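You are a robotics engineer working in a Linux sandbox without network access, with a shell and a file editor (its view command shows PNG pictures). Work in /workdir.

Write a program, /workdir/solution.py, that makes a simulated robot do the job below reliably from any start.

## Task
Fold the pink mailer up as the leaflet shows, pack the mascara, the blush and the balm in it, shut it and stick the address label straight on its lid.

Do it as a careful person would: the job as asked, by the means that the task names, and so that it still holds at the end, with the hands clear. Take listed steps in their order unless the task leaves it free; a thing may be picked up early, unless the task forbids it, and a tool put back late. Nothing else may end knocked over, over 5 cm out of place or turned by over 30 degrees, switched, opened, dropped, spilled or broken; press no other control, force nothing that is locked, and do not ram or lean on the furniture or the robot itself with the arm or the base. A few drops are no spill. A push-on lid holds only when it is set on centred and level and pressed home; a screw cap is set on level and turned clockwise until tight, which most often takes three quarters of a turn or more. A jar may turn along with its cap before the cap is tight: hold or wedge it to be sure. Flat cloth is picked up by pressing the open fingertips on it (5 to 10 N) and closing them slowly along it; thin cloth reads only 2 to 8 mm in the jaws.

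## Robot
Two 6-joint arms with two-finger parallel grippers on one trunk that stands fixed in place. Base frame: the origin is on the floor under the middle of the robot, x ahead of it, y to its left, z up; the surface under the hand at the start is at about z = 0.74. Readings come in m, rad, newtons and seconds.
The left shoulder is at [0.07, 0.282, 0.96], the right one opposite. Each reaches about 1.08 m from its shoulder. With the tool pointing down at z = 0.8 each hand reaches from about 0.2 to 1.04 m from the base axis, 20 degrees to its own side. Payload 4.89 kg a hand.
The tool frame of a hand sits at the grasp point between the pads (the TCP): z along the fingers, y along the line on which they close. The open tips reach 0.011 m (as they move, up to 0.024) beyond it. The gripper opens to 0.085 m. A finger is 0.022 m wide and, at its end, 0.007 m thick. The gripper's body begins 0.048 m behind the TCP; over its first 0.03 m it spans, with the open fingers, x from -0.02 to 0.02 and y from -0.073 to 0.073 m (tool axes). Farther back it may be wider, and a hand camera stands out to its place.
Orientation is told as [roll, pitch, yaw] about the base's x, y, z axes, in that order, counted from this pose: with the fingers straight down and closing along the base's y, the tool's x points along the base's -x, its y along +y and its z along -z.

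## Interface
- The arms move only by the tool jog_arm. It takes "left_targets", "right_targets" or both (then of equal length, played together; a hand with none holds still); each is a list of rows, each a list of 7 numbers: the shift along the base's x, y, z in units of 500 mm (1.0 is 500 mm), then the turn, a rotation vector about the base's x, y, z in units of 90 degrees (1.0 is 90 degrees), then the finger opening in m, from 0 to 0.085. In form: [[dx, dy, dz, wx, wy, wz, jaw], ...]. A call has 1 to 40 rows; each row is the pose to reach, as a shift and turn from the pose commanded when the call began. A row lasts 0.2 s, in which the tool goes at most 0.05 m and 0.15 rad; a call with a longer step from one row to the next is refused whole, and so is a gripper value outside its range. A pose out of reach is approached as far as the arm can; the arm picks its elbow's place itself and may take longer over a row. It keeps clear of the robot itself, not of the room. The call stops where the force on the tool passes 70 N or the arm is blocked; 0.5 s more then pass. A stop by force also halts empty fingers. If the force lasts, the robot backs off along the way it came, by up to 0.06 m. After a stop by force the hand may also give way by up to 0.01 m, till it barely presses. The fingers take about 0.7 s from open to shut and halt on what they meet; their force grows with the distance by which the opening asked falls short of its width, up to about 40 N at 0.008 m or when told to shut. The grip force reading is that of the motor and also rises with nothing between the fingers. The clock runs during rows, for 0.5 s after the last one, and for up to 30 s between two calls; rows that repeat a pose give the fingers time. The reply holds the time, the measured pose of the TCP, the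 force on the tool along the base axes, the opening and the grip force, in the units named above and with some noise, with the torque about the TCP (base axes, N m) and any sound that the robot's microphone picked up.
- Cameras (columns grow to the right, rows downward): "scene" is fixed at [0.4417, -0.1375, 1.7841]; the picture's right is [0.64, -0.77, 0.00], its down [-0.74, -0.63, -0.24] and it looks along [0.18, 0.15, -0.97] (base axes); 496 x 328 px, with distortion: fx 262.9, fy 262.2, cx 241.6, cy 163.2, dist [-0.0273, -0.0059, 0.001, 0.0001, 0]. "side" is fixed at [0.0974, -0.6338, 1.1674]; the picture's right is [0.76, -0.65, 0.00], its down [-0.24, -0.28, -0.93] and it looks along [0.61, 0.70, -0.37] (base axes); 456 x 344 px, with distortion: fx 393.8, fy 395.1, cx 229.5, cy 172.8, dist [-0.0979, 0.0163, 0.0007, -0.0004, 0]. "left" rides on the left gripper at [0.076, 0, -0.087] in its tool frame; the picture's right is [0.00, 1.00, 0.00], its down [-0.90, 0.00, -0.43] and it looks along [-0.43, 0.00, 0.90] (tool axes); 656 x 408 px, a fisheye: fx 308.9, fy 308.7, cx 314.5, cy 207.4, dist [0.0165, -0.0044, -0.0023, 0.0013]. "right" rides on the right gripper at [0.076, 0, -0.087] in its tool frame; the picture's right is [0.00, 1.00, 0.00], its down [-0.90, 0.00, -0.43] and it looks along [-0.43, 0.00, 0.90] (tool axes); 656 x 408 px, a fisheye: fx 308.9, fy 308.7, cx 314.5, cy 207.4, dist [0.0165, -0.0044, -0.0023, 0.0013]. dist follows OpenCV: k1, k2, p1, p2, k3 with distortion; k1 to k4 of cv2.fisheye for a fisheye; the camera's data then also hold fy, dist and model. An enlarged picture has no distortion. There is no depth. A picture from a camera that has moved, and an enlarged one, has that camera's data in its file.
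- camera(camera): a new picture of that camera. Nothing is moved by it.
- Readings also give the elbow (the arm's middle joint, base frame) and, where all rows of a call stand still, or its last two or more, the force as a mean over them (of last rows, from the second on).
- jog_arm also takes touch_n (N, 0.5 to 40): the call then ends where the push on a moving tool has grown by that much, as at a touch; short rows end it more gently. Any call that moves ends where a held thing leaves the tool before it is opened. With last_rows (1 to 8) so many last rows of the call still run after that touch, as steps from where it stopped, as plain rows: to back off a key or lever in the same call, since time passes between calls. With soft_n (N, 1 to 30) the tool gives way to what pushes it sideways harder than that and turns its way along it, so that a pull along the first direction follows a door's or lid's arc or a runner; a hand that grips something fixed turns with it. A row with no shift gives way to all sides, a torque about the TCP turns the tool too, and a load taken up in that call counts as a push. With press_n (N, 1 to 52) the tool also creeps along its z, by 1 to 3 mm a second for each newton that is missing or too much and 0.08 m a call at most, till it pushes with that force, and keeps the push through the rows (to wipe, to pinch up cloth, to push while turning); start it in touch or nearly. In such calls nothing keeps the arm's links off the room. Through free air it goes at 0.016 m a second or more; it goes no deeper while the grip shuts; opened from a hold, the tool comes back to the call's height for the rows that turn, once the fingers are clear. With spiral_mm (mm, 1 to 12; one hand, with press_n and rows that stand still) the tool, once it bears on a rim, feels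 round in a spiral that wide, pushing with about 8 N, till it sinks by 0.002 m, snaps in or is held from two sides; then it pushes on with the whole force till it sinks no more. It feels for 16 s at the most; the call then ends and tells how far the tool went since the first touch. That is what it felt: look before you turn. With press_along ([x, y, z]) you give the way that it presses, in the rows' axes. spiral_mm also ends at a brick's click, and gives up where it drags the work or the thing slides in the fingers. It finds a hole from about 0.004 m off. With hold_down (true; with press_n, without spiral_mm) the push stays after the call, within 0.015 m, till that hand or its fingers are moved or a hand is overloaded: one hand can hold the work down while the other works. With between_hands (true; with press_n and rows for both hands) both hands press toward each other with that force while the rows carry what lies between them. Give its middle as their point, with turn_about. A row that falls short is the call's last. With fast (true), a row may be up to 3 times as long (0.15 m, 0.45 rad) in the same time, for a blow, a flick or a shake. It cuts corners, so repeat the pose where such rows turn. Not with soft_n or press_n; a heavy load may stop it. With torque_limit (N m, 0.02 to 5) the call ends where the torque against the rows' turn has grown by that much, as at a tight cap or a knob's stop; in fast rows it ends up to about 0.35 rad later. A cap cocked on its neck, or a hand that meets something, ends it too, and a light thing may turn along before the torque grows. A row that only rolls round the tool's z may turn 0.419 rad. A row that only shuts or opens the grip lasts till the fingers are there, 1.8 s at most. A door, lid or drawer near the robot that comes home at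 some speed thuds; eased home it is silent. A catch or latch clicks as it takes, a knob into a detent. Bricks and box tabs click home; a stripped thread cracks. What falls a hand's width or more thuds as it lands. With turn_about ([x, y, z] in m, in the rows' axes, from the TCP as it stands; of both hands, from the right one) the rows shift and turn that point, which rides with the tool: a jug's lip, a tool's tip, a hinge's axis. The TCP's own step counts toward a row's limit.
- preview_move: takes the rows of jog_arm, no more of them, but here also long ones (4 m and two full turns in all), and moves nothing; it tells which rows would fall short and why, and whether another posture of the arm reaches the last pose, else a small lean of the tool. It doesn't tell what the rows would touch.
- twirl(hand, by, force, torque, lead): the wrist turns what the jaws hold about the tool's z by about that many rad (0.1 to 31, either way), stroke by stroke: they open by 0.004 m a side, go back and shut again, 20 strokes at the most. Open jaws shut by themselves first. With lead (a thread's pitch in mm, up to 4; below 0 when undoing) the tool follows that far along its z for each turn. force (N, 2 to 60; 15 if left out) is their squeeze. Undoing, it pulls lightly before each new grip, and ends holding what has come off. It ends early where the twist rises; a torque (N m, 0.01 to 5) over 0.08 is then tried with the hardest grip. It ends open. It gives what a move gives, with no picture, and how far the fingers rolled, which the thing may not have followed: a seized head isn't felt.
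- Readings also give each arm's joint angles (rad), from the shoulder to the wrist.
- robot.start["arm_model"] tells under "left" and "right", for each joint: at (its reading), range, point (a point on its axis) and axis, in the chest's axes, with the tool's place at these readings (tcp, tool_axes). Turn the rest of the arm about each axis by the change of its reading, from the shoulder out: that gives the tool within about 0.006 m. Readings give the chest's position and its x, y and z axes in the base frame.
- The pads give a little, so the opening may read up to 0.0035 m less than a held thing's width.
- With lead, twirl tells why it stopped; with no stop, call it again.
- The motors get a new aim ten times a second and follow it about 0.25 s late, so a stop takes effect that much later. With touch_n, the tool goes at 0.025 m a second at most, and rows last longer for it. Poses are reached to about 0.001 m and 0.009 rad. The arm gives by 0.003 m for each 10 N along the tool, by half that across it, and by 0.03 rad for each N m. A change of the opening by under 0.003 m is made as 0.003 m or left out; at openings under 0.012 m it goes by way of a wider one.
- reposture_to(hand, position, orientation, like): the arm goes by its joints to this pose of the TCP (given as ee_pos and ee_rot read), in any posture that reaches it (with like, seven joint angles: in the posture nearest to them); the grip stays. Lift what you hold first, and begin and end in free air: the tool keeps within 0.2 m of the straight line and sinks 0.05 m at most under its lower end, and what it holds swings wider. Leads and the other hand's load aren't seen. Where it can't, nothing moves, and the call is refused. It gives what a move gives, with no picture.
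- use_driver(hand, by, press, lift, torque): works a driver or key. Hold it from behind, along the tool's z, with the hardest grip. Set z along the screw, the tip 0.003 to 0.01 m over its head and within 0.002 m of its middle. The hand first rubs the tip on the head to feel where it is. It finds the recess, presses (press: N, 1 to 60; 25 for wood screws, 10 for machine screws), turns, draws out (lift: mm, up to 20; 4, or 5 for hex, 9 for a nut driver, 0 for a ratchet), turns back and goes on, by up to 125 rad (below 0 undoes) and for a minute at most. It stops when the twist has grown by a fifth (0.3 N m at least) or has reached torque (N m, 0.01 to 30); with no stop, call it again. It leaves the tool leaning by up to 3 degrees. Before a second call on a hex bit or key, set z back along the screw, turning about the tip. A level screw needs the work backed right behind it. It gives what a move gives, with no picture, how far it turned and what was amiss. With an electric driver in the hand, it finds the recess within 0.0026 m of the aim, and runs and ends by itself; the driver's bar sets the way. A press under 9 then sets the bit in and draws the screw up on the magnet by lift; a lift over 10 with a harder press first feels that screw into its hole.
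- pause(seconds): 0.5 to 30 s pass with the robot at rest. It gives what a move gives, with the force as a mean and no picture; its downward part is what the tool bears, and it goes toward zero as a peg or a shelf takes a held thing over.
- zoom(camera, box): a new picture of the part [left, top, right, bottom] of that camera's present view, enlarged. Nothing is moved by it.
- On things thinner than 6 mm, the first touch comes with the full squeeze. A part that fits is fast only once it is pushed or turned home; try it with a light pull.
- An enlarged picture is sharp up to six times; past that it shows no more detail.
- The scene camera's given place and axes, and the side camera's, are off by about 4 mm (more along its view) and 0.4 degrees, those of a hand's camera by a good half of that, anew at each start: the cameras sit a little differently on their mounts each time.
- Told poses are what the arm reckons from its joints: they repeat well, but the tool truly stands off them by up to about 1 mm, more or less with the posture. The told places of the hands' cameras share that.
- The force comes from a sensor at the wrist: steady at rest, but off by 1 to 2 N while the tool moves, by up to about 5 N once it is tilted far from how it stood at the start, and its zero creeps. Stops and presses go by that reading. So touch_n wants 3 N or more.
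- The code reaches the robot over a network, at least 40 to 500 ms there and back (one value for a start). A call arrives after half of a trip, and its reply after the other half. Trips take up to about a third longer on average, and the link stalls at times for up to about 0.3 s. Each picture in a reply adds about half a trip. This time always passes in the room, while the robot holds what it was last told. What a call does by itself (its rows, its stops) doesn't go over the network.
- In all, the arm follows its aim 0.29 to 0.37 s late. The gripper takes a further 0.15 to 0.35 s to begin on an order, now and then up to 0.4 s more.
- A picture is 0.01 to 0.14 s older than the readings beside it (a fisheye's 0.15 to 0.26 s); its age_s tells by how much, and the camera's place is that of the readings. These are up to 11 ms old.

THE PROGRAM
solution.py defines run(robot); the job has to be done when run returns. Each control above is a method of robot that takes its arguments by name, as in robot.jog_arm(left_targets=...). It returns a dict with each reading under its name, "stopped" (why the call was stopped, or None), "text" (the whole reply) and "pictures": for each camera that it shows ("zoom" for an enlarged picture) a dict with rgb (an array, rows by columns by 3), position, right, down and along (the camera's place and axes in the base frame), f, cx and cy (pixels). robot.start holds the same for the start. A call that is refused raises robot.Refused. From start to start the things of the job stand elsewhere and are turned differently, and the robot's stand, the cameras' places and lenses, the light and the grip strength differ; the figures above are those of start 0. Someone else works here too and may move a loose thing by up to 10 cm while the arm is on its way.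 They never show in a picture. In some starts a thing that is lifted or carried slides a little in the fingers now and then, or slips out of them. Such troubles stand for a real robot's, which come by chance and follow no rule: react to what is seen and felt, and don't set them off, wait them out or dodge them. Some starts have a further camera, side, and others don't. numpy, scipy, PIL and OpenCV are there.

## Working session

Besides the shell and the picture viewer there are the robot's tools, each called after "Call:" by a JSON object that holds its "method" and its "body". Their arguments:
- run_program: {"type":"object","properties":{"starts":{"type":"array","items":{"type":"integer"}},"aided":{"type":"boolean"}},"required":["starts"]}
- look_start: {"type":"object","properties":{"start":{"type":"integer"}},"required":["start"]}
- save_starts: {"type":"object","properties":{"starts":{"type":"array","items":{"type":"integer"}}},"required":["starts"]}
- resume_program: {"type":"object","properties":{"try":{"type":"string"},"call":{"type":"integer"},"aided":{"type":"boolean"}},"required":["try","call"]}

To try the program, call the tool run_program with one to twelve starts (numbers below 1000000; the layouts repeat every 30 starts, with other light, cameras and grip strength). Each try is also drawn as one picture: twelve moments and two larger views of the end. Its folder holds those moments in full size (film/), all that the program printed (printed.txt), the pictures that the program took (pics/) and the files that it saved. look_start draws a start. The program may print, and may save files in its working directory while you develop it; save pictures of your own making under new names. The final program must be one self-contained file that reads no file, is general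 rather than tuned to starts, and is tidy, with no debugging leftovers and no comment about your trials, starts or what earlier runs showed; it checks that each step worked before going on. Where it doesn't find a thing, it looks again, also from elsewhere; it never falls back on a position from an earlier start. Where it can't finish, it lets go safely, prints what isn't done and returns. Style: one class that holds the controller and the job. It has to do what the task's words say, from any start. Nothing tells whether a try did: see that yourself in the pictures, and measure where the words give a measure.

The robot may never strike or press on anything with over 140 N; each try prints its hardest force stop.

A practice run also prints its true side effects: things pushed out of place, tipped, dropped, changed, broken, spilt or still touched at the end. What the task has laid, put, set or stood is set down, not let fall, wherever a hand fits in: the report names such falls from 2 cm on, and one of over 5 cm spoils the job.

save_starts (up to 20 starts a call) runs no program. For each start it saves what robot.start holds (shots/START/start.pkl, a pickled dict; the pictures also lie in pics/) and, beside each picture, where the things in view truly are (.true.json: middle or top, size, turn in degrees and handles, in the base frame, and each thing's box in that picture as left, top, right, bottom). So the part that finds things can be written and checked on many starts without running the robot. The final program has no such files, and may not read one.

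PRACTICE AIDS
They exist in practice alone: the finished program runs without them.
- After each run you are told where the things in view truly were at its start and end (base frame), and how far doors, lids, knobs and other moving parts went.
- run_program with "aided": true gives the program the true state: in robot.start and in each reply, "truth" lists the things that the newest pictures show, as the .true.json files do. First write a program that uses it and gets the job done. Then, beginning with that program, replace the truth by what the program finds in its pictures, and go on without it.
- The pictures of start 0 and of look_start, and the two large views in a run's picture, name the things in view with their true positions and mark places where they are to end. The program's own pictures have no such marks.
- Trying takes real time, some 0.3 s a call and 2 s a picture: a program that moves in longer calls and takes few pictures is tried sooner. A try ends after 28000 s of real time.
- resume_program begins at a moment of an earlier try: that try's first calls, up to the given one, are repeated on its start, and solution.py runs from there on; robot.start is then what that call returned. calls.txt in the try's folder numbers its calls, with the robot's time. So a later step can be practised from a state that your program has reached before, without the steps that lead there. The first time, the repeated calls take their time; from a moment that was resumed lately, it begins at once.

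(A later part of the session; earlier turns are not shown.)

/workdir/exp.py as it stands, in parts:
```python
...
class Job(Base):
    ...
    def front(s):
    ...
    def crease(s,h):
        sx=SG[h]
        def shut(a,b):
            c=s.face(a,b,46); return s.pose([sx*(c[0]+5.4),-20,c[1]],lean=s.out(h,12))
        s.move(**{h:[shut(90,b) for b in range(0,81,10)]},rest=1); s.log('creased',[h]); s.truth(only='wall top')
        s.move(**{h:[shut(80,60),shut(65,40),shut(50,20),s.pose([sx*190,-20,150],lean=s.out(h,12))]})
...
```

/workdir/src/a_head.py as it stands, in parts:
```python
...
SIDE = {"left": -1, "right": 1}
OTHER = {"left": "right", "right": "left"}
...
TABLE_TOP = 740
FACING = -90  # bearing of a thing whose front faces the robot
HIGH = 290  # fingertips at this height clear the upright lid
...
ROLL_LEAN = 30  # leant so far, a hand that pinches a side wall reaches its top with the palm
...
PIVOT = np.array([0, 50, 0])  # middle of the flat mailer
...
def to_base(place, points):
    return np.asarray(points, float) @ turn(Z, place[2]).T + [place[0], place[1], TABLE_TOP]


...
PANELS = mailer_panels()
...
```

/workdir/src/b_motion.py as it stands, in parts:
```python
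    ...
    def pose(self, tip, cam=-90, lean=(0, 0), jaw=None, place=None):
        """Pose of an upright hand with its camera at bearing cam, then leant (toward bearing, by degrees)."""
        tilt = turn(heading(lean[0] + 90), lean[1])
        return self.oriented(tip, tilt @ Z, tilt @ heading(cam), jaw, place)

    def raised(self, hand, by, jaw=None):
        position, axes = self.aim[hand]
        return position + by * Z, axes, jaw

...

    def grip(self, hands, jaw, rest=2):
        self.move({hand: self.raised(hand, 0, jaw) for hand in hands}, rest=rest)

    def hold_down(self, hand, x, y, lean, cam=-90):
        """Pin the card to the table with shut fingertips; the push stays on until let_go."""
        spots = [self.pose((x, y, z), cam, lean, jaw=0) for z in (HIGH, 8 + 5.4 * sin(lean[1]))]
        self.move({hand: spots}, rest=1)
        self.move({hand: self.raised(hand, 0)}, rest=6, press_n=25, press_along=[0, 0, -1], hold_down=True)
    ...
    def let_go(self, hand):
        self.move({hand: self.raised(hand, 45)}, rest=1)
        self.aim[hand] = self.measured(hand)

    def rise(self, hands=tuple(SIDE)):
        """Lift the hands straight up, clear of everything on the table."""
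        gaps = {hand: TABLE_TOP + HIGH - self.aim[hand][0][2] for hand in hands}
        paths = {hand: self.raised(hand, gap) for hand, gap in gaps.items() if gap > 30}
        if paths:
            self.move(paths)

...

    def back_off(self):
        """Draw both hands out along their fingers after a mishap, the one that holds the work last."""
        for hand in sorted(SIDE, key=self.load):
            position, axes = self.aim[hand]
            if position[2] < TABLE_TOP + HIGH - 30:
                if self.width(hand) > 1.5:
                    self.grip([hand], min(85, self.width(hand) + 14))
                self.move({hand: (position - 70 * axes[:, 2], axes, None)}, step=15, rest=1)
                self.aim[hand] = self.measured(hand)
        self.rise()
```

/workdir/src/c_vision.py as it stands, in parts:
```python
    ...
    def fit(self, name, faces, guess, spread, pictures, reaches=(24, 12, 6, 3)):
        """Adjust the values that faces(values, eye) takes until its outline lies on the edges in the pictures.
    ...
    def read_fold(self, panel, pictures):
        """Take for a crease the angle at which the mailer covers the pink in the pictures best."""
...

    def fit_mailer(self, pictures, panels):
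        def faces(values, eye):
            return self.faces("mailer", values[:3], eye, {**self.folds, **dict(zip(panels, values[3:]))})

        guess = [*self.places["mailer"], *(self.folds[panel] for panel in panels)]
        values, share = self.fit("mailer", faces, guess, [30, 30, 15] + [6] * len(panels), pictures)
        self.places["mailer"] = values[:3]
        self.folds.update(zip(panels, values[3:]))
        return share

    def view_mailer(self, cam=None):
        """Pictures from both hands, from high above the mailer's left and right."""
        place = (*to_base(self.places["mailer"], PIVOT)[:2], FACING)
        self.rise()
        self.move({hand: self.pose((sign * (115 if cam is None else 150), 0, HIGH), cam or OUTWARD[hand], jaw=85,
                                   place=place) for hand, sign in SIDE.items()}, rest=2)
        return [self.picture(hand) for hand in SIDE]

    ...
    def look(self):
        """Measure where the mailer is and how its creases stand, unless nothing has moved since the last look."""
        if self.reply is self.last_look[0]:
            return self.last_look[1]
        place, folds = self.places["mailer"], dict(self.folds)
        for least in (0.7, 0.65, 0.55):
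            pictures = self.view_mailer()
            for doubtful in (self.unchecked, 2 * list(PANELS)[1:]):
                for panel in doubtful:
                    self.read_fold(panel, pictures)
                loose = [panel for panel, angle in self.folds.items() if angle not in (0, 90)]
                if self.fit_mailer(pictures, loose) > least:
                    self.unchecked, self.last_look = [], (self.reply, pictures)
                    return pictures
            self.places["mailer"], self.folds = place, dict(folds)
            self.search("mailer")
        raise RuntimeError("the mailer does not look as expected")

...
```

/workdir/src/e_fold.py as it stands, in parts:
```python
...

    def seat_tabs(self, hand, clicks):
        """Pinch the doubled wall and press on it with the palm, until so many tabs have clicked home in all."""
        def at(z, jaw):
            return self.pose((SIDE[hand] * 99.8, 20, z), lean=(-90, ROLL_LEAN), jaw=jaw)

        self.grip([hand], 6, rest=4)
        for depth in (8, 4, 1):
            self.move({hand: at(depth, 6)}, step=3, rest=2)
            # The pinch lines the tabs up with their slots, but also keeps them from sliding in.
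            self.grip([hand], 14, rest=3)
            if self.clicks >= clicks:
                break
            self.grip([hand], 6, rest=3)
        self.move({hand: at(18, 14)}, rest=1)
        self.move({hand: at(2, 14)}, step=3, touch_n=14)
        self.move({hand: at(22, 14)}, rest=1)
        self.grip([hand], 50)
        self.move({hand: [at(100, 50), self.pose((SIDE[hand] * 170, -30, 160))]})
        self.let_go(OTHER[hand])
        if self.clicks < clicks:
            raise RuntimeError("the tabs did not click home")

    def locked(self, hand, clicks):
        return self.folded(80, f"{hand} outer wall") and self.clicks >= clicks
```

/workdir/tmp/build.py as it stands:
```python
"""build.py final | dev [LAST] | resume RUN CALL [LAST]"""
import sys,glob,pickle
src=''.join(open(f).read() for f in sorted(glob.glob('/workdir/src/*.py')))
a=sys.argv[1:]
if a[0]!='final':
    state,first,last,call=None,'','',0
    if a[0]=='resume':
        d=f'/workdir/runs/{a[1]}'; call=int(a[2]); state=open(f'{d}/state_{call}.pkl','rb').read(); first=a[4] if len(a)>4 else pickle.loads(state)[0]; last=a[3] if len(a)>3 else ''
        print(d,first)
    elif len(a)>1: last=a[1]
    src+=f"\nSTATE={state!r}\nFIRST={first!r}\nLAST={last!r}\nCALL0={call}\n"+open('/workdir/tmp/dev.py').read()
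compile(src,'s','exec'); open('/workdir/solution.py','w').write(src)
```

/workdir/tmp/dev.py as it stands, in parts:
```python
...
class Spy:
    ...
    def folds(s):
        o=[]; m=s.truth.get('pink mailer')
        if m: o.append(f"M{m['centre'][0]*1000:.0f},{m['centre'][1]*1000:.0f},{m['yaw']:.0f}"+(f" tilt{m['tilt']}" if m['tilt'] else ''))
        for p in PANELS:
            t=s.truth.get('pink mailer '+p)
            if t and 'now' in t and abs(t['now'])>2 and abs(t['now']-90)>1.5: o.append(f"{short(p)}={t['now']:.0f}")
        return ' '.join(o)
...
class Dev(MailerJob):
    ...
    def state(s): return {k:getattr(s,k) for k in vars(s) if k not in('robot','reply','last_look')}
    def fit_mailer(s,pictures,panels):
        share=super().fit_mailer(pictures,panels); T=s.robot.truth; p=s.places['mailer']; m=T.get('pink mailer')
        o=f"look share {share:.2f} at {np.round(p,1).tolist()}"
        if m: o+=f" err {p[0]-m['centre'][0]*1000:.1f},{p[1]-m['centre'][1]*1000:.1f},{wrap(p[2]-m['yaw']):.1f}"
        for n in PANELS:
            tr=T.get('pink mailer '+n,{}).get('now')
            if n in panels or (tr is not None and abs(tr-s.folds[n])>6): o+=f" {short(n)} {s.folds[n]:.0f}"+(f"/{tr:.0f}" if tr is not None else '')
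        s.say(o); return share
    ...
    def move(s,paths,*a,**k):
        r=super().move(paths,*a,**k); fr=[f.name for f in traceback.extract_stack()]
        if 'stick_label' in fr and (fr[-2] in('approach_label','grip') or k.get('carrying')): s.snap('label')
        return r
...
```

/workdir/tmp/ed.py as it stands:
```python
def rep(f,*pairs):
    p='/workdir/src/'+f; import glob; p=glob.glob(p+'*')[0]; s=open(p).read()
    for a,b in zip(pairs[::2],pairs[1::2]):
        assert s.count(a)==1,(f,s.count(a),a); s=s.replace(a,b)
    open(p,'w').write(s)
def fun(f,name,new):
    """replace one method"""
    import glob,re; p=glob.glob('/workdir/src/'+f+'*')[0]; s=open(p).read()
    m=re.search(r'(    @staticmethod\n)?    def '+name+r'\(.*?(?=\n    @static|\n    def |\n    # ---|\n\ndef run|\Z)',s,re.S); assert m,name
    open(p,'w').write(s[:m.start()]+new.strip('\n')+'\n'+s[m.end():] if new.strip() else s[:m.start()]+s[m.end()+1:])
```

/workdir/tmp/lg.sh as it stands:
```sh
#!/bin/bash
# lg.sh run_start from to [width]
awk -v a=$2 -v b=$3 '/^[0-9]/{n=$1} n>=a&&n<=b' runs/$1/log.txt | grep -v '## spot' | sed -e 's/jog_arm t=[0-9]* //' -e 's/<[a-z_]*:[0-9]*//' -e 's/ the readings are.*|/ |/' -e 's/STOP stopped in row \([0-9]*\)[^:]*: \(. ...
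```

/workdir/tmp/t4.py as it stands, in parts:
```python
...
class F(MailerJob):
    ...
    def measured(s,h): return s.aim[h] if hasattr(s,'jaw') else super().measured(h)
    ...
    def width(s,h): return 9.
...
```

```bash
cd /workdir && grep "STEP" runs/063_start3/log.txt | tail -12; n=$(grep -m1 "STEP lock the left" runs/063_start3/log.txt | awk '{print $NF}'); tmp/lg.sh 063_start3 $((n+11)) $((n+62)) 210
```

```text
## STEP raise the right flap call 176
## STEP lock the left side wall call 186
## STEP lock the left side wall call 197
## STEP lock the right side wall call 231
## STEP crease the tuck flap call 253
## STEP pack the blush call 268
## STEP pack the mascara call 283
## STEP pack the mascara call 297
## STEP pack the balm call 312
## STEP shut the lid call 326
## STEP lay the label on the lid call 342
## STEP press the label on call 371
198 make_way:279 L[-237,80,304] F[0,0,0] w85.1 R[242,75,303] F[0,0,0] w85.1 | M422,21,-89 Fw61 Bw56 LFe73 LBe72 LLg17 LOw40 RFe71 RBe71 ROw40
199 slide:708 L[-52,5,150] F[1,0,2] w0.0 R[51,5,150] F[1,-1,1] w0.0 | M422,21,-89 Fw61 Bw56 LFe73 LBe72 LLg17 LOw40 RFe71 RBe71 ROw40
200 slide:709 L[-52,5,10] F[1,1,2] w0.0 R[51,5,10] F[1,-1,0] w0.0 | M422,21,-89 Fw61 Bw56 LFe73 LBe72 LLg17 LOw40 RFe71 RBe71 ROw40
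201 slide:710 L[-52,5,3] F[1,-2,12] w0.0 R[51,5,3] F[1,-3,11] w0.0 | M422,21,-89 Fw61 Bw56 LFe73 LBe72 LLg17 LOw40 RFe71 RBe71 ROw40
202 slide:712 L[-50,75,3] F[-1,-4,12] w0.0 R[55,74,3] F[5,-6,12] w0.0 | M493,19,-90 Fw61 Bw56 LFe72 LBe72 LLg17 LOw38 RFe71 RBe71 ROw38
203 slide:713 L[-49,76,31] F[1,0,1] w0.0 R[54,75,30] F[1,-1,1] w0.0 | M493,19,-90 Fw61 Bw56 LFe72 LBe72 LLg17 LOw38 RFe71 RBe71 ROw38
204 rise:273 L[-53,11,268] F[2,0,1] w0.0 R[52,11,267] F[0,-1,0] w0.0 | M493,19,-90 Fw61 Bw56 LFe72 LBe72 LLg17 LOw38 RFe71 RBe71 ROw38
205 view_mailer:493 L[-115,50,290] F[0,0,0] w85.1 R[115,50,290] F[0,0,1] w85.1 | M493,19,-90 Fw61 Bw56 LFe72 LBe72 LLg17 LOw38 RFe71 RBe71 ROw38
## look share 0.94 at [494.3, 19.7, 269.9] err 1.3,0.7,-0.1 Fwall 60/61 Bwall 57/56 LFear 75/72 LBear 71/72 LLwing 16/17 LOwall 39/38 RFear 71/71 RBear 70/71 ROwall 39/38
208 make_way:279 L[-240,5,303] F[0,1,0] w85.1 R[239,6,303] F[0,0,0] w85.1 | M493,19,-90 Fw61 Bw56 LFe72 LBe72 LLg17 LOw38 RFe71 RBe71 ROw38
209 hold_down:259 R[30,-5,10] F[1,-1,1] w0.0 | M493,19,-90 Fw61 Bw56 LFe72 LBe72 LLg17 LOw38 RFe71 RBe71 ROw38
210 hold_down:260 R[29,-5,7] F[2,-7,26] w0.0 | M494,20,-90 Fw61 Bw56 LFe72 LBe72 LLg17 LOw38 RFe71 RBe71 ROw38
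211 lock_side:918 L[-91,20,86] F[0,0,5] w65.0 R[29,-5,7] F[2,-6,24] w0.0 | M494,20,-90 Fw61 Bw56 LFe115 LBe112 LLg17 LOw101 LWt24 LIw36 RFe71 RBe71 ROw38
212 let_go:265 L[-91,20,85] F[0,0,4] w65.0 R[30,-5,42] F[1,-1,1] w0.0 | M494,20,-90 Fw60 Bw57 LFe114 LBe112 LLg17 LOw101 LWt23 LIw39 RFe71 RBe71 ROw38
213 lock_side:921 L[-91,19,85] F[0,0,3] w65.0 R[30,-5,113] F[2,0,0] w0.0 | M494,19,-90 Fw60 Bw57 LFe113 LBe112 LLg17 LOw101 LWt23 LIw40 RFe71 RBe71 ROw38
214 draw_walls_upright:906 R[118,7,80] F[0,-1,0] w82.1 | M494,19,-90 Fw60 Bw57 LFe113 LBe112 LLg17 LOw101 LWt23 LIw40 RFe71 RBe71 ROw38
215 draw_walls_upright:907 R[100,1,51] F[1,-1,6] w27.0 | M493,20,-90 Fw60 Bw57 LLg17 LWt35 LIw41 RFe87 ROw38
216 lock_side:925 L[-79,20,41] F[1,0,1] w50.2 R[100,1,51] F[1,0,6] w27.0 | M493,20,-90 Fw60 Bw57 LLg17 LWt81 LIw45 RFe87 ROw38
217 lock_side:925 L[-91,20,19] F[2,-1,5] w24.7 R[100,1,51] F[1,-1,6] w27.0 | M493,19,-90 Fw60 Bw57 LLg17 LWt92 LIw71 RFe85 RBe87 ROw38
218 lock_side:925 L[-99,19,20] F[4,-1,3] w12.2 R[100,1,51] F[0,0,8] w27.0 | M493,20,-90 Fw60 Bw57 LLg17 LWt70 LIw108 RFe84 RBe84 ROw32
219 grip:254 L[-100,20,20] F[1,0,2] w9.1 R[100,1,51] F[0,0,7] w27.0 | M493,20,-90 Fw60 Bw57 LLg17 LWt70 LIw110 RFe84 RBe84 ROw31
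220 seat_tabs:939 L[-100,20,15] F[-1,-1,15] w9.5 R[100,1,51] F[0,0,7] w27.0 g0heard: click, click | M493,20,-90 Fw60 Bw57 LLg17 LWt80 LIw100 RFe84 RBe84 ROw31
221 grip:254 L[-100,19,15] F[1,-1,-1] w13.7 R[100,2,51] F[0,0,7] w27.0 | M493,20,-90 Fw60 Bw57 LLg17 LWt80 LIw99 RFe84 RBe84 ROw31
222 seat_tabs:945 L[-100,20,12] F[1,-1,-1] w13.7 R[100,2,51] F[0,-1,7] w27.0 | M493,20,-90 Fw60 Bw57 LLg17 LWt80 LIw99 RFe84 RBe84 ROw31
223 seat_tabs:946 L[-99,20,9] F[0,-1,1] w13.7 STOP4 the force on the too| M493,20,-90 Fw60 Bw57 LLg17 LWt85 LIw94 RFe84 RBe84 ROw31
224 seat_tabs:947 L[-100,20,22] F[1,-1,-1] w13.7 | M493,20,-90 Fw60 Bw57 LLg17 LWt85 LIw94 RFe84 RBe84 ROw31
225 grip:254 L[-100,18,25] F[1,-1,-1] w50.5 R[100,1,52] F[1,0,3] w26.2 | M493,20,-90 Fw60 Bw57 LLg17 LWt85 LIw94 RFe84 RBe84 ROw31
226 seat_tabs:949 L[-170,-30,163] F[0,1,0] w50.5 R[100,1,52] F[1,0,4] w26.2 | M493,20,-90 LLg17 LWt85 LIw94 RFe84 RBe84 ROw31
227 let_go:265 R[100,1,96] F[0,0,1] w25.8 | M493,20,-90 LLg17 LWt85 LIw94 RFe84 RBe84 ROw31
228 rise:273 L[-171,-30,269] F[0,1,0] w50.5 R[100,1,267] F[1,0,0] w25.8 | M493,20,-90 LLg17 LWt85 LIw94 RFe84 RBe84 ROw31
229 view_mailer:493 L[-116,50,290] F[0,0,0] w85.1 R[115,50,290] F[0,0,0] w85.1 | M493,20,-90 LLg17 LWt85 LIw94 RFe84 RBe84 ROw31
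## look share 0.82 at [494.9, 20.2, 269.7] err 1.9,0.2,-0.3 LLwing 17/17 RFear 70/84 RBear 70/84 ROwall 33/31
## STEP lock the right side wall call 231
232 make_way:279 L[-241,4,303] F[0,0,0] w85.1 R[240,7,303] F[0,0,0] w85.1 | M493,20,-90 LLg17 LWt85 LIw94 RFe84 RBe84 ROw31
233 hold_down:259 L[-30,-5,9] F[2,0,2] w0.0 | M493,20,-90 LLg17 LWt85 LIw94 RFe84 RBe84 ROw31
234 hold_down:260 L[-30,-4,7] F[2,-3,24] w0.0 | M493,20,-90 LLg17 LWt85 LIw94 RFe84 RBe84 ROw31
235 lock_side:918 L[-31,-4,7] F[1,-3,26] w0.0 R[92,20,83] F[2,1,3] w65.0 | M493,20,-90 LLg17 LWt85 LIw95 RFe84 RWt63 RIw13
236 let_go:265 L[-31,-5,42] F[2,0,1] w0.0 R[92,20,83] F[1,0,3] w64.2 | M494,22,-90 LLg17 LWt85 LIw94 RFe84 RWt65 RIw12
237 lock_side:921 L[-31,-5,112] F[1,0,1] w0.0 | M494,23,-90 LLg17 LWt85 LIw94 RWt66 RIw10
238 lock_side:925 R[79,21,41] F[0,-1,4] w51.7 | M493,28,-90 LLg17 LWt85 LIw94 RWt99 RIw30
239 lock_side:925 R[91,20,19] F[-2,-1,8] w25.5 | M495,22,-91 LLg17 LWt85 LIw94 RWt95 RIw67
240 lock_side:925 R[100,21,19] F[1,1,5] w11.0 | M494,19,-90 LLg17 LWt85 LIw94 RWt70 RIw108
241 grip:254 R[100,20,19] F[1,0,5] w9.1 | M494,20,-90 LLg17 LWt85 LIw94 RWt70 RIw110
242 seat_tabs:939 R[100,21,14] F[2,0,16] w9.5 g14heard: click, click | M494,20,-90 LLg17 LWt85 LIw94 RWt80 RIw100
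243 grip:254 R[100,21,14] F[0,0,1] w13.7 | M494,20,-90 LLg17 LWt85 LIw94 RWt80 RIw99
244 seat_tabs:945 R[99,19,12] F[1,0,1] w13.7 | M494,20,-90 LLg17 LWt85 LIw94 RWt80 RIw99
245 seat_tabs:946 R[99,21,9] F[1,0,4] w13.7 STOP4 the force on the too| M494,19,-90 LLg17 LWt85 LIw94 RWt86 RIw94
246 seat_tabs:947 R[100,19,22] F[0,0,1] w13.7 | M494,19,-90 LLg17 LWt85 LIw94 RWt86 RIw94
247 grip:254 R[100,18,24] F[0,0,1] w50.5 | M494,19,-90 LLg17 LWt85 LIw94 RWt86 RIw94
248 seat_tabs:949 R[170,-31,163] F[1,0,1] w50.5 | M494,19,-90 LLg17 LWt85 LIw95 RWt86 RIw94
```

```bash
cd /workdir && tmp/lg.sh 063_start3 183 197 230; grep -E '^18[6-9] ' runs/063_start3/log.txt | cut -c1-420; echo; tmp/lg.sh 063_start3 283 312 200
```

```text
183 rise:273 L[-31,-5,268] F[2,0,1] w0.0 R[230,-44,270] F[1,-1,1] w0.0 | M420,20,-90 Fw61 Bw56 LFe73 LBe72 LLg17 LOw40 RFe71 RBe70
184 view_mailer:493 L[-116,50,290] F[0,0,0] w84.7 R[115,49,290] F[0,-1,0] w85.1 | M420,20,-90 Fw61 Bw56 LFe73 LBe72 LLg17 LOw40 RFe71 RBe71
## look share 0.93 at [420.4, 20.0, 270.2] err 0.4,-0.0,0.2 Fwall 60/61 Bwall 56/56 LFear 75/73 LBear 71/72 LLwing 16/17 LOwall 41/40 RFear 71/71 RBear 72/71 ROwall 42/0
## STEP lock the left side wall call 186
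187 make_way:279 L[-240,79,303] F[0,0,0] w84.7 R[240,78,303] F[1,0,0] w85.1 | M420,20,-90 Fw61 Bw56 LFe73 LBe72 LLg17 LOw40 RFe71 RBe71 ROw40
188 slide:708 L[-52,4,150] F[1,0,1] w0.0 R[52,5,150] F[1,-1,0] w0.0 | M420,20,-90 Fw61 Bw56 LFe73 LBe72 LLg17 LOw40 RFe71 RBe71 ROw40
189 slide:709 L[-52,4,10] F[1,0,2] w0.0 R[53,4,10] F[1,-1,1] w0.0 | M420,20,-90 Fw61 Bw56 LFe73 LBe72 LLg17 LOw40 RFe71 RBe71 ROw40
190 slide:710 L[-52,4,3] F[1,-3,13] w0.0 R[53,5,3] F[2,-3,13] w0.0 | M420,20,-90 Fw61 Bw56 LFe73 LBe72 LLg17 LOw40 RFe71 RBe71 ROw40
191 slide:712 L[-52,5,4] F[5,-2,7] w1.5 R[52,5,4] F[0,-2,4] w0.0 STOP2 the force on the too| M422,20,-89 Fw61 Bw56 LFe73 LBe72 LLg17 LOw40 RFe71 RBe71 ROw40
192 back_off:288 L[-52,4,4] F[2,-1,5] w0.0 R[77,4,69] F[1,-1,0] w0.0 | M422,21,-89 Fw61 Bw56 LFe73 LBe72 LLg17 LOw40 RFe71 RBe71 ROw40
193 back_off:288 L[-76,4,69] F[2,0,1] w0.0 | M422,21,-89 Fw61 Bw56 LFe73 LBe72 LLg17 LOw40 RFe71 RBe71 ROw40
194 rise:273 L[-77,5,268] F[2,0,1] w0.0 R[77,5,267] F[0,0,0] w0.0 | M422,21,-89 Fw61 Bw56 LFe73 LBe72 LLg17 LOw40 RFe71 RBe71 ROw40
195 view_mailer:493 L[-115,50,290] F[0,0,0] w85.1 R[115,50,290] F[1,0,1] w85.1 | M422,21,-89 Fw61 Bw56 LFe73 LBe72 LLg17 LOw40 RFe71 RBe71 ROw40
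## look share 0.93 at [422.8, 21.7, 270.6] err 0.8,0.7,-0.4 Fwall 60/61 Bwall 56/56 LFear 76/73 LBear 71/72 LLwing 17/17 LOwall 41/40 RFear 71/71 RBear 70/71 ROwall 41/40
## STEP lock the left side wall call 197
187 jog_arm t=452 make_way:279<slide:707 L[-240,79,303] F[0,0,0] w84.7 g0 R[240,78,303] F[1,0,0] w85.1 g0 | M420,20,-90 Fwall=61 Bwall=56 LFear=73 LBear=72 LLwing=17 LOwall=40 RFear=71 RBear=71 ROwall=40
188 jog_arm t=455 slide:708<bring:725 L[-52,4,150] F[1,0,1] w0.0 g32 R[52,5,150] F[1,-1,0] w0.0 g33 | M420,20,-90 Fwall=61 Bwall=56 LFear=73 LBear=72 LLwing=17 LOwall=40 RFear=71 RBear=71 ROwall=40
189 jog_arm t=457 slide:709<bring:725 L[-52,4,10] F[1,0,2] w0.0 g31 R[53,4,10] F[1,-1,1] w0.0 g34 | M420,20,-90 Fwall=61 Bwall=56 LFear=73 LBear=72 LLwing=17 LOwall=40 RFear=71 RBear=71 ROwall=40

284 make_way:279 L[-239,-1,303] F[0,0,0] w85.1 R[240,1,302] F[0,0,0] w84.7 | M638,20,-90 lid=-24 Tflap=66 LLg17 LWt84 LIw95 RWt86 RIw94
285 locate:547 L[-397,-41,105] F[0,1,0] w85.1 | M638,20,-90 lid=-24 Tflap=66 LLg17 LWt84 LIw95 RWt86 RIw94
## measure mascara [ 2.7 -3.3  0.2] 0.95
## locate mascara [ 622.7  384.7 -149.8] err 1.7,-0.3,-0.8
287 grasp:660 L[-364,-18,27] F[0,0,0] w56.2 | M638,20,-90 lid=-24 Tflap=66 LLg17 LWt84 LIw95 RWt86 RIw94
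288 grasp:661 L[-363,-17,7] F[0,0,1] w56.2 | M638,20,-90 lid=-24 Tflap=66 LLg17 LWt84 LIw95 RWt86 RIw94
289 grasp:663 L[-363,-17,7] F[0,0,0] w31.5 | M638,20,-90 lid=-24 Tflap=66 LLg17 LWt84 LIw95 RWt86 RIw94
## measure mascara [ 0.6 -0.  -0.7] 0.53
291 pack:1010 L[-326,-22,118] F[0,1,0] w29.3 STOP5 the held thing left | M638,20,-90 lid=-24 Tflap=66 LLg17 LWt84 LIw95 RWt86 RIw94
292 grip:254 L[-326,-22,120] F[0,0,0] w43.3 | M638,20,-90 lid=-24 Tflap=66 LLg17 LWt84 LIw95 RWt86 RIw94
293 back_off:288 L[-326,-22,190] F[0,0,0] w43.3 | M638,20,-90 lid=-24 Tflap=66 LLg17 LWt84 LIw95 RWt86 RIw94
294 rise:273 L[-326,-22,269] F[0,0,0] w43.3 | M638,20,-90 lid=-24 Tflap=66 LLg17 LWt84 LIw95 RWt86 RIw94
295 view_mailer:493 L[-115,50,289] F[0,0,0] w84.7 R[115,50,290] F[1,0,0] w85.1 | M638,20,-90 lid=-24 Tflap=66 LLg17 LWt84 LIw95 RWt86 RIw94
## look share 0.97 at [638.0, 20.1, -90.3] err 0.0,0.1,-0.3 lid -26/-24 Tflap 67/66 LLwing 17/17
## STEP pack the mascara call 297
298 make_way:279 L[-240,-1,303] F[0,0,0] w84.7 R[240,0,302] F[0,0,0] w84.7 | M638,20,-90 lid=-24 Tflap=66 LLg17 LWt84 LIw95 RWt86 RIw94
299 locate:547 L[-399,-37,105] F[0,0,0] w84.7 | M638,20,-90 lid=-24 Tflap=66 LLg17 LWt84 LIw95 RWt86 RIw94
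## measure mascara [ 1.8 -3.9  1.2] 0.95
## locate mascara [ 621.8  384.1 -148.8] err 2.8,0.1,-0.8
301 grasp:660 L[-364,-19,26] F[0,0,0] w55.9 | M638,20,-90 lid=-24 Tflap=66 LLg17 LWt84 LIw95 RWt86 RIw94
302 grasp:661 L[-364,-18,8] F[0,0,0] w55.9 | M638,20,-90 lid=-24 Tflap=66 LLg17 LWt84 LIw95 RWt86 RIw94
303 grasp:663 L[-364,-18,7] F[0,0,0] w31.5 | M638,20,-90 lid=-24 Tflap=66 LLg17 LWt84 LIw95 RWt86 RIw94
## measure mascara [ 1.   0.6 -0.6] 0.74
305 pack:1010 L[-55,4,41] F[-1,0,-1] w31.5 | M638,20,-90 lid=-24 Tflap=66 LLg17 LWt84 LIw95 RWt86 RIw94
306 set_down:673 L[-55,4,14] F[-1,0,-1] w31.5 | M638,19,-90 lid=-24 Tflap=66 LLg17 LWt84 LIw95 RWt86 RIw94
307 grip:254 L[-55,4,14] F[-1,0,-1] w36.9 | M638,19,-90 lid=-24 Tflap=66 LLg17 LWt84 LIw95 RWt86 RIw94
308 pack:1013 L[-190,-40,151] F[0,0,0] w36.9 | M638,19,-90 lid=-24 Tflap=66 LLg17 LWt84 LIw95 RWt86 RIw94
309 rise:273 L[-190,-40,267] F[0,0,0] w36.9 | M638,19,-90 lid=-24 Tflap=66 LLg17 LWt84 LIw95 RWt86 RIw94
310 view_mailer:493 L[-115,50,291] F[0,0,0] w85.1 R[115,50,289] F[1,0,0] w84.7 | M638,19,-90 lid=-24 Tflap=66 LLg17 LWt84 LIw95 RWt86 RIw94
## look share 0.97 at [638.2, 18.8, -90.3] err 0.2,-0.2,-0.3 lid -25/-24 Tflap 67/66 LLwing 17/17
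## STEP pack the balm call 312
```

```bash
cd /workdir && for s in 13 14 19 25; do echo "== $s"; grep -E 'seat_tabs|lock_side:925|click' runs/063_start$s/log.txt | sed -e 's/jog_arm t=[0-9]* //' -e 's/<[a-z_]*:[0-9]*//g' -e 's/STOP.*|/STOP |/' -e 's/ R\[[^]]*\] F\[[^]]*\] w2[0-9.]* g0//' -e 's/[LR][FB]ear=[0-9]* //g' -e 's/[FB]wall=[0-9]* //g' -e 's/LLwing=[0-9]* //'| cut -c1-130 | grep -v 'seat_tabs:94[79]' ; done
```

```text
== 13
181 lock_side:925 L[-79,19,43] F[0,0,2] w51.1 g0 | M492,51,-90 LWtop=75 LIwall=49 ROwall=38
182 lock_side:925 L[-90,20,21] F[6,0,8] w26.8 g5 | M492,49,-90 LWtop=99 LIwall=61 ROwall=38
183 lock_side:925 L[-99,20,22] F[1,-2,8] w14.8 g14 | M492,53,-90 LWtop=72 LIwall=102 ROwall=34
184 grip:254 L[-100,19,21] F[-2,-1,8] w9.2 g20 | M492,51,-90 LWtop=70 LIwall=110 ROwall=34
185 seat_tabs:939 L[-100,20,13] F[0,-1,10] w9.5 g10heard: click, click | M492,51,-90 LWtop=80 LIwall=100 ROwall=34
186 grip:254 L[-100,20,13] F[1,0,0] w13.7 g0 | M492,51,-90 LWtop=80 LIwall=99 ROwall=34
187 seat_tabs:945 L[-100,21,14] F[1,0,0] w13.7 g0 | M492,51,-90 LWtop=80 LIwall=99 ROwall=34
188 seat_tabs:946 L[-99,20,9] F[1,0,2] w13.7 g0 STOP | M492,51,-90 LWtop=86 LIwall=94 ROwall=34
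190 grip:254 L[-100,18,24] F[1,0,0] w50.0 g0 | M492,51,-90 LWtop=86 LIwall=94 ROwall=34
192 let_go:265 | M492,51,-90 LWtop=86 LIwall=94 ROwall=34
203 lock_side:925 R[78,19,41] F[0,0,2] w52.0 g0 | M491,59,-89 LWtop=86 LIwall=94 RWtop=100 RIwall=29
204 lock_side:925 R[91,19,19] F[-4,-1,6] w27.2 g8 | M492,51,-90 LWtop=86 LIwall=94 RWtop=98 RIwall=62
205 lock_side:925 R[99,20,19] F[0,-3,6] w15.7 g14 | M491,48,-89 LWtop=86 LIwall=94 RWtop=72 RIwall=101
206 grip:254 R[100,20,19] F[0,-1,4] w9.2 g12 | M492,51,-90 LWtop=86 LIwall=94 RWtop=71 RIwall=109
207 seat_tabs:939 R[100,20,13] F[2,-2,13] w9.5 g12heard: click, click | M492,51,-90 LWtop=86 LIwall=94 RWtop=81 RIwall=99
208 grip:254 R[100,20,13] F[0,-1,0] w13.7 g0 | M492,51,-90 LWtop=86 LIwall=94 RWtop=81 RIwall=98
209 seat_tabs:945 R[100,20,12] F[0,0,-1] w13.7 g0 | M492,51,-90 LWtop=86 LIwall=94 RWtop=81 RIwall=98
210 seat_tabs:946 R[99,19,9] F[1,0,2] w13.7 g0 STOP | M492,51,-90 LWtop=86 LIwall=94 RWtop=85 RIwall=94
212 grip:254 R[100,19,25] F[0,-1,-2] w49.7 g0 | M492,51,-90 LWtop=86 LIwall=94 RWtop=85 RIwall=94
214 let_go:265 L[-31,-5,157] F[1,0,0] w0.0 g22 | M492,51,-90 LWtop=86 LIwall=94 RWtop=85 RIwall=94
== 14
189 lock_side:925 L[-78,20,42] F[-1,2,2] w52.4 g1 | M592,19,-91 LWtop=81 LIwall=44 ROwall=38
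190 lock_side:925 L[-91,20,19] F[2,2,4] w26.0 g4 | M592,19,-91 LWtop=93 LIwall=69 ROwall=38
191 lock_side:925 L[-100,20,20] F[0,3,4] w10.9 g7 | M592,21,-91 LWtop=69 LIwall=109 ROwall=33
192 grip:254 L[-100,20,18] F[-1,1,0] w9.5 g11 | M592,20,-91 LWtop=78 LIwall=102 ROwall=33
193 seat_tabs:939 L[-100,21,14] F[-2,2,13] w9.5 g12heard: click, click | M592,20,-91 LWtop=80 LIwall=100 ROwall=33
194 grip:254 L[-100,20,14] F[-1,2,0] w13.6 g0 | M592,20,-91 LWtop=80 LIwall=99 ROwall=33
195 seat_tabs:945 L[-100,20,18] F[-1,2,-1] w13.6 g0 | M592,20,-91 LWtop=80 LIwall=99 ROwall=33
196 seat_tabs:946 L[-99,20,10] F[-2,2,2] w13.6 g0 STOP | M592,20,-91 LWtop=86 LIwall=94 ROwall=33
198 grip:254 L[-101,18,25] F[-1,1,0] w49.6 g0 | M592,21,-91 LWtop=86 LIwall=94 ROwall=33
200 let_go:265 | M592,21,-91 LWtop=86 LIwall=94 ROwall=33
218 lock_side:925 R[79,20,42] F[1,-1,4] w51.2 g0 | M592,29,-91 LWtop=86 LIwall=94 RWtop=100 RIwall=28
219 lock_side:925 R[91,20,19] F[-1,-2,6] w26.0 g3 | M593,22,-92 LWtop=86 LIwall=94 RWtop=96 RIwall=66
220 lock_side:925 R[100,20,19] F[0,0,4] w11.2 g9 | M592,20,-91 LWtop=86 LIwall=94 RWtop=69 RIwall=108
221 grip:254 R[100,20,18] F[1,0,0] w9.5 g17 | M592,21,-91 LWtop=86 LIwall=94 RWtop=80 RIwall=101
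222 seat_tabs:939 R[100,20,17] F[2,-3,19] w9.5 g17heard: click, click | M592,21,-91 LWtop=86 LIwall=94 RWtop=80 RIwall=100
223 grip:254 R[100,20,17] F[0,0,1] w13.6 g0 | M592,21,-91 LWtop=86 LIwall=94 RWtop=80 RIwall=99
224 seat_tabs:945 R[99,20,9] F[1,0,1] w13.6 g0 | M592,21,-91 LWtop=86 LIwall=94 RWtop=80 RIwall=99
225 seat_tabs:946 R[99,20,8] F[1,-1,2] w13.6 g0 STOP | M592,21,-91 LWtop=86 LIwall=94 RWtop=85 RIwall=94
227 grip:254 R[100,18,24] F[1,0,1] w50.3 g0 | M592,21,-91 LWtop=86 LIwall=94 RWtop=85 RIwall=94
229 let_go:265 L[-30,-6,157] F[0,1,0] w0.0 g24 | M592,21,-91 LWtop=86 LIwall=94 RWtop=85 RIwall=94
== 19
188 lock_side:925 L[-79,20,42] F[-1,0,1] w52.4 g0 | M544,80,-90 LWtop=68 LIwall=58 ROwall=38
189 lock_side:925 L[-88,20,20] F[-2,0,1] w29.2 g1 STOP | M544,78,-90 LWtop=69 ROwall=38
190 lock_side:925 L[-92,20,17] F[0,-1,0] w23.2 g1 | M544,78,-90 LWtop=70 LIwall=96 ROwall=38
191 lock_side:925 L[-99,21,18] F[1,0,-1] w9.2 g5 R[98,1,53] F[0,-1,4] w30.0 g0 | M544,79,-90 tilt1 LWtop=69 LIwall=111 ROwall=38
192 grip:254 L[-99,21,18] F[-1,0,-1] w9.2 g17 | M544,80,-90 tilt1 LWtop=69 LIwall=111 ROwall=38
193 seat_tabs:939 L[-99,21,16] F[-2,-3,17] w9.2 g16 | M544,80,-90 LWtop=70 LIwall=110 ROwall=38
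194 grip:254 L[-99,21,16] F[0,0,0] w14.9 g0 | M544,80,-90 LWtop=67 LIwall=110 ROwall=38
195 grip:254 L[-99,20,16] F[-1,0,-1] w9.2 g17 | M544,79,-90 LWtop=67 LIwall=113 ROwall=38
196 seat_tabs:939 L[-99,20,9] F[2,-2,32] w9.2 g12heard: click, click | M544,79,-90 LWtop=83 LIwall=98 ROwall=38
197 grip:254 L[-99,20,9] F[-2,-2,4] w13.5 g0 | M544,79,-90 LWtop=83 LIwall=97 ROwall=38
198 seat_tabs:945 L[-100,20,9] F[-1,0,0] w13.5 g0 | M544,79,-90 LWtop=83 LIwall=96 ROwall=38
199 seat_tabs:946 L[-100,20,9] F[-2,0,2] w13.5 g0 STOP | M543,80,-90 LWtop=84 LIwall=96 ROwall=38
201 grip:254 L[-101,18,24] F[-1,-1,-1] w49.7 g0 | M543,80,-90 LWtop=84 LIwall=96 ROwall=38
203 let_go:265 | M543,80,-90 LWtop=84 LIwall=96 ROwall=38
221 lock_side:925 R[78,20,41] F[-2,-1,1] w51.6 g1 | M544,87,-90 LWtop=84 LIwall=96 RWtop=99 RIwall=28
222 lock_side:925 R[91,20,20] F[-3,-2,5] w27.3 g9 | M545,81,-90 LWtop=84 LIwall=96 RWtop=98 RIwall=62
223 lock_side:925 R[99,20,20] F[-3,-2,5] w18.4 g17 | M544,78,-90 LWtop=84 LIwall=96 RWtop=77 RIwall=93
224 grip:254 R[100,20,19] F[-2,-1,4] w9.2 g12 | M545,81,-90 LWtop=84 LIwall=96 RWtop=74 RIwall=106
225 seat_tabs:939 R[100,21,14] F[0,-2,12] w9.7 g12heard: click, click | M545,81,-90 LWtop=84 LIwall=96 RWtop=81 RIwall=99
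226 grip:254 R[100,21,13] F[-2,-1,-1] w13.5 g0 | M545,80,-90 LWtop=84 LIwall=96 RWtop=81 RIwall=98
227 seat_tabs:945 R[99,20,12] F[-2,-1,-1] w13.5 g0 | M545,80,-90 LWtop=84 LIwall=96 RWtop=81 RIwall=98
228 seat_tabs:946 R[99,20,9] F[-2,0,1] w13.5 g0 STOP | M545,81,-90 LWtop=84 LIwall=96 RWtop=86 RIwall=93
230 grip:254 R[100,19,24] F[-2,-1,-1] w49.7 g0 | M545,81,-90 LWtop=84 LIwall=96 RWtop=86 RIwall=93
232 let_go:265 L[-30,-6,158] F[1,0,0] w0.0 g21 | M545,81,-90 LWtop=84 LIwall=96 RWtop=86 RIwall=93
== 25
183 lock_side:925 L[-79,20,42] F[-1,-2,4] w50.4 g1 | M493,19,-90 LWtop=83 LIwall=42 ROwall=38
184 lock_side:925 L[-83,20,28] F[-1,-1,3] w41.2 g1 STOP | M493,16,-90 LWtop=99 LIwall=44 ROwall=38
185 lock_side:925 L[-92,20,17] F[1,-2,2] w26.0 g2 STOP | M493,18,-90 LIwall=75 ROwall=38
186 lock_side:925 L[-92,20,17] F[-1,-2,2] w24.8 g2 | M493,19,-90 LWtop=86 LIwall=79 ROwall=38
187 lock_side:925 L[-101,20,18] F[-3,-1,2] w11.2 g9 | M493,21,-90 LWtop=70 LIwall=108 ROwall=36
188 grip:254 L[-101,20,18] F[-3,-2,0] w9.2 g17 | M493,20,-90 LWtop=71 LIwall=109 ROwall=36
189 seat_tabs:939 L[-101,20,17] F[-7,-3,24] w9.7 g17 | M493,20,-90 LWtop=77 LIwall=103 ROwall=36
190 grip:254 L[-101,20,17] F[-1,-2,1] w14.4 g0 | M493,20,-90 LWtop=78 LIwall=102 ROwall=36
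191 grip:254 L[-101,21,17] F[-2,-2,1] w9.2 g22 | M493,20,-90 LWtop=78 LIwall=102 ROwall=36
192 seat_tabs:939 L[-100,20,8] F[-8,-7,31] w9.7 g15heard: click, click | M493,20,-90 ROwall=33
193 grip:254 L[-101,20,9] F[-2,-1,3] w13.6 g0 | M493,20,-90 ROwall=33
194 seat_tabs:945 L[-99,21,9] F[-1,-1,1] w13.6 g0 | M493,20,-90 ROwall=33
195 seat_tabs:946 L[-99,21,8] F[-1,-2,4] w13.6 g0 STOP | M493,20,-90 ROwall=32
197 grip:254 L[-100,18,25] F[-1,-1,1] w50.4 g0 | M493,20,-90 ROwall=32
199 let_go:265 | M493,20,-90 ROwall=30
210 lock_side:925 R[79,20,42] F[0,0,4] w51.7 g1 | M493,32,-90 RWtop=100 RIwall=31
211 lock_side:925 R[91,20,19] F[-2,-1,7] w25.6 g4 | M494,23,-90 RWtop=95 RIwall=67
212 lock_side:925 R[99,20,19] F[1,1,1] w11.6 g19 | M493,21,-90 RWtop=70 RIwall=108
213 grip:254 R[99,20,19] F[0,0,3] w9.2 g22 | M493,22,-90 RWtop=73 RIwall=108
214 seat_tabs:939 R[99,20,18] F[4,-2,25] w9.2 g22 | M493,22,-90 RWtop=77 RIwall=103
215 grip:254 R[99,20,18] F[1,0,0] w14.4 g0 | M493,21,-90 RWtop=78 RIwall=101
216 grip:254 R[99,20,18] F[1,0,0] w9.2 g20 | M493,22,-90 RWtop=79 RIwall=102
217 seat_tabs:939 R[99,20,9] F[2,-5,34] w9.2 g18heard: click, click | M493,22,-90 LLwing=17
218 grip:254 R[100,21,9] F[1,0,3] w13.6 g0 | M493,22,-90 LLwing=17
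219 seat_tabs:945 R[100,20,8] F[0,-2,4] w13.6 g0 | M493,22,-90 LLwing=17
220 seat_tabs:946 R[100,20,8] F[1,0,2] w13.6 g0 STOP | M494,22,-90 LLwing=17
222 grip:254 R[100,18,25] F[1,0,0] w50.4 g0 | M493,22,-90 LLwing=17
224 let_go:265 L[-30,-6,158] F[-1,0,1] w0.0 g27 | M493,22,-90 LLwing=17
```

```bash
cd /workdir && python3 - <<'E'
import sys; sys.path.insert(0,'tmp')
from ed import *
fun('b','grip','''
    def grip(self, hands, jaw, rest=2):
        """Set the jaws. An arm eases off while it lets go of a load, but its commanded pose stays."""
        aim = dict(self.aim)
        self.move({hand: self.raised(hand, 0, jaw) for hand in hands}, rest=rest)
        self.aim = aim
''')
fun('b','back_off','''
    def back_off(self):
        """Draw both hands out along their fingers after a mishap, the one that holds the work last."""
        for hand in sorted(SIDE, key=self.load):
            position, axes = self.aim[hand]
            if position[2] < TABLE_TOP + HIGH - 30:
                with suppress(RuntimeError, self.robot.Refused):
                    if self.width(hand) > 1.5:
                        self.grip([hand], min(85, self.width(hand) + 14))
                    self.move({hand: (position - 70 * axes[:, 2], axes, None)}, step=15, rest=1)
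                self.aim[hand] = self.measured(hand)
        for hand in SIDE:
            with suppress(RuntimeError, self.robot.Refused):
                self.rise([hand])
''')
fun('e','seat_tabs','''
    def seat_tabs(self, hand, clicks):
        """Pinch the doubled wall and press on it with the palm, until so many tabs have clicked home in all."""
        def at(z, jaw):
            return self.pose((SIDE[hand] * 99.8, 20, z), lean=(-90, ROLL_LEAN), jaw=jaw)

        self.grip([hand], 6, rest=4)
        self.move({hand: at(8, 6)}, step=3, rest=2)
        for depth in (3, 1, -1, -1):
            self.grip([hand], 14, rest=3)
            self.move({hand: [at(12, 14), at(depth, 14)]}, step=3, rest=2)
            if self.clicks >= clicks:
                break
            # Closing the jaws under the palm's push sweeps the tabs across their slots.
            for jaw in (11, 7):
                self.grip([hand], jaw, rest=3)
        self.grip([hand], 14, rest=3)
        self.move({hand: at(22, 14)}, rest=1)
        self.grip([hand], 50)
        self.move({hand: [at(100, 50), self.pose((SIDE[hand] * 170, -30, 160))]})
        self.let_go(OTHER[hand])
        if self.clicks < clicks:
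            raise RuntimeError("the tabs did not click home")
''')
rep('c','''        place = (*to_base(self.places["mailer"], PIVOT)[:2], FACING)
        self.rise()''','''        middle = PIVOT if self.folds["lid"] < 60 else -70 * Y
        place = (*to_base(self.places["mailer"], middle)[:2], FACING)
        self.rise()''',
'''        """Pictures from both hands, from high above the mailer's left and right."""''',
'''        """Pictures from both hands, from high above the mailer's left and right; of a shut one, from its front."""''',
'''            for doubtful in (self.unchecked, 2 * list(PANELS)[1:]):
                for panel in doubtful:
                    self.read_fold(panel, pictures)
                loose = [panel for panel, angle in self.folds.items() if angle not in (0, 90)]
                if self.fit_mailer(pictures, loose) > least:
''','''            if self.unchecked:
                # A first round finds the place, so that a shift is not taken for a bent crease.
                self.read_mailer(pictures, self.unchecked)
                self.folds = dict(folds)
            for doubtful in (self.unchecked, 2 * list(PANELS)[1:]):
                if self.read_mailer(pictures, doubtful) > least:
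''',
'''    def fit_mailer(self, pictures, panels):
        def faces(values, eye):
            return self.faces("mailer", values[:3], eye, {**self.folds, **dict(zip(panels, values[3:]))})

''','''    def read_mailer(self, pictures, doubtful):
        """Read the doubtful creases roughly, then fit the place and all loose creases. Tells how well they fit."""
        def faces(values, eye):
            return self.faces("mailer", values[:3], eye, {**self.folds, **dict(zip(panels, values[3:]))})

        for panel in doubtful:
            self.read_fold(panel, pictures)
        panels = [panel for panel, angle in self.folds.items() if angle not in (0, 90)]
''')
s=open('tmp/dev.py').read()
s=s.replace("""    def fit_mailer(s,pictures,panels):
        share=super().fit_mailer(pictures,panels);""","""    def read_mailer(s,pictures,doubtful):
        share=super().read_mailer(pictures,doubtful); panels=[p for p,a in s.folds.items() if a not in (0,90)];""")
open('tmp/dev.py','w').write(s)
E
grep -n fit_mailer -r src tmp/*.py | head; n=$(grep -m1 "STEP make room" runs/063_start14/log.txt | awk '{print $NF}'); tmp/lg.sh 063_start14 $n $((n+42)) 130 | grep -v "make_way\|rise:"; python3 tmp/build.py resume 063_start29 175 "lock the right"; ls runs/063_start29/state*
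```

```text
tmp/t1.py:12:    t=T['pink mailer']; sh=j.fit_mailer(P[1:],[]); p=j.places['mailer']
21 locate:547 R[194,104,105] F[0,0,0] w85.2 | M658,11,-69
## measure balm [ 0.9 -1.5  1.8] 0.75
## locate balm [ 864.9 -133.5  -88.2] err -1.1,0.5,-16.2
23 grasp:660 R[210,142,27] F[0,-1,0] w68.3 | M658,11,-69
24 grasp:661 R[210,142,7] F[-1,0,0] w68.3 | M658,11,-69
25 grasp:663 R[210,142,7] F[-1,0,0] w41.1 | M658,11,-69
26 grip:254 R[210,142,9] F[0,0,0] w55.3 | M658,11,-69
27 back_off:288 R[210,141,79] F[0,-1,-1] w55.3 | M658,11,-69
## STEP make room for the mailer call 28
30 locate:547 R[196,104,105] F[-1,0,0] w85.2 | M658,11,-69
## measure balm [1.2 1.1 0.2] 0.81
34 locate:547 R[204,54,105] F[-1,0,0] w85.2 | M658,11,-69
## measure balm [ 1.   0.7 -0. ] 0.75
## locate balm [ 821.  -159.3  -90. ] err -2.0,0.7,-18.0
36 grasp:660 R[218,92,27] F[-1,-1,0] w68.0 | M658,11,-69
37 grasp:661 R[218,92,7] F[0,0,1] w68.0 | M658,11,-69
38 grasp:663 R[218,92,7] F[-1,-1,0] w44.0 | M658,11,-69
39 make_room:686 R[284,-129,16] F[-1,1,0] w44.0 | M658,11,-69
40 set_down:673 R[284,-128,8] F[0,0,1] w44.0 | M658,11,-69
41 grip:254 R[284,-128,8] F[0,0,1] w48.8 | M658,11,-69
43 view_mailer:493 L[-107,91,290] F[0,0,0] w85.2 R[107,9,290] F[0,0,0] w85.2 | M658,11,-69
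## look share 0.97 at [657.6, 11.8, -69.0] err -0.4,0.8,-0.0
## STEP fold the front wall up call 45
47 slide:708 L[-119,89,150] F[1,1,0] w0.0 R[119,12,150] F[-1,0,0] w0.0 | M658,11,-69
48 slide:709 L[-119,89,10] F[0,1,0] w0.0 R[119,11,10] F[0,-1,0] w0.0 | M658,11,-69
49 slide:710 L[-119,89,4] F[-2,-1,11] w0.0 R[119,11,2] F[-1,-2,7] w0.0 | M658,11,-69
50 slide:712 L[-126,42,4] F[1,6,9] w0.0 R[103,-59,2] F[0,2,6] w0.0 | M603,6,-74
51 slide:713 L[-127,40,30] F[1,1,-1] w0.0 R[102,-61,30] F[-2,0,0] w0.0 | M602,6,-74
53 view_mailer:493 L[-110,83,290] F[0,1,0] w84.8 R[110,17,290] F[0,0,0] w84.8 | M602,6,-74
## look share 0.97 at [600.9, 6.3, -74.0] err -1.1,0.3,0.0
57 slide:708 L[-124,63,151] F[0,1,-1] w0.0 R[124,37,150] F[-1,-1,0] w0.0 | M602,6,-74
58 slide:709 L[-124,63,10] F[0,1,0] w0.0 R[124,38,11] F[-1,-1,0] w0.0 | M602,6,-74
59 slide:710 L[-124,64,4] F[-1,-1,12] w0.0 R[124,38,2] F[-1,-3,6] w0.0 | M602,6,-74
60 slide:712 L[-112,104,4] F[-3,-4,12] w0.0 R[113,-3,3] F[3,2,8] w0.0 | M601,21,-92
/workdir/runs/063_start29 lock the left side wall
runs/063_start29/state_0.pkl
runs/063_start29/state_117.pkl
runs/063_start29/state_129.pkl
runs/063_start29/state_14.pkl
runs/063_start29/state_142.pkl
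runs/063_start29/state_155.pkl
runs/063_start29/state_165.pkl
runs/063_start29/state_175.pkl
runs/063_start29/state_220.pkl
runs/063_start29/state_239.pkl
runs/063_start29/state_50.pkl
runs/063_start29/state_91.pkl
```

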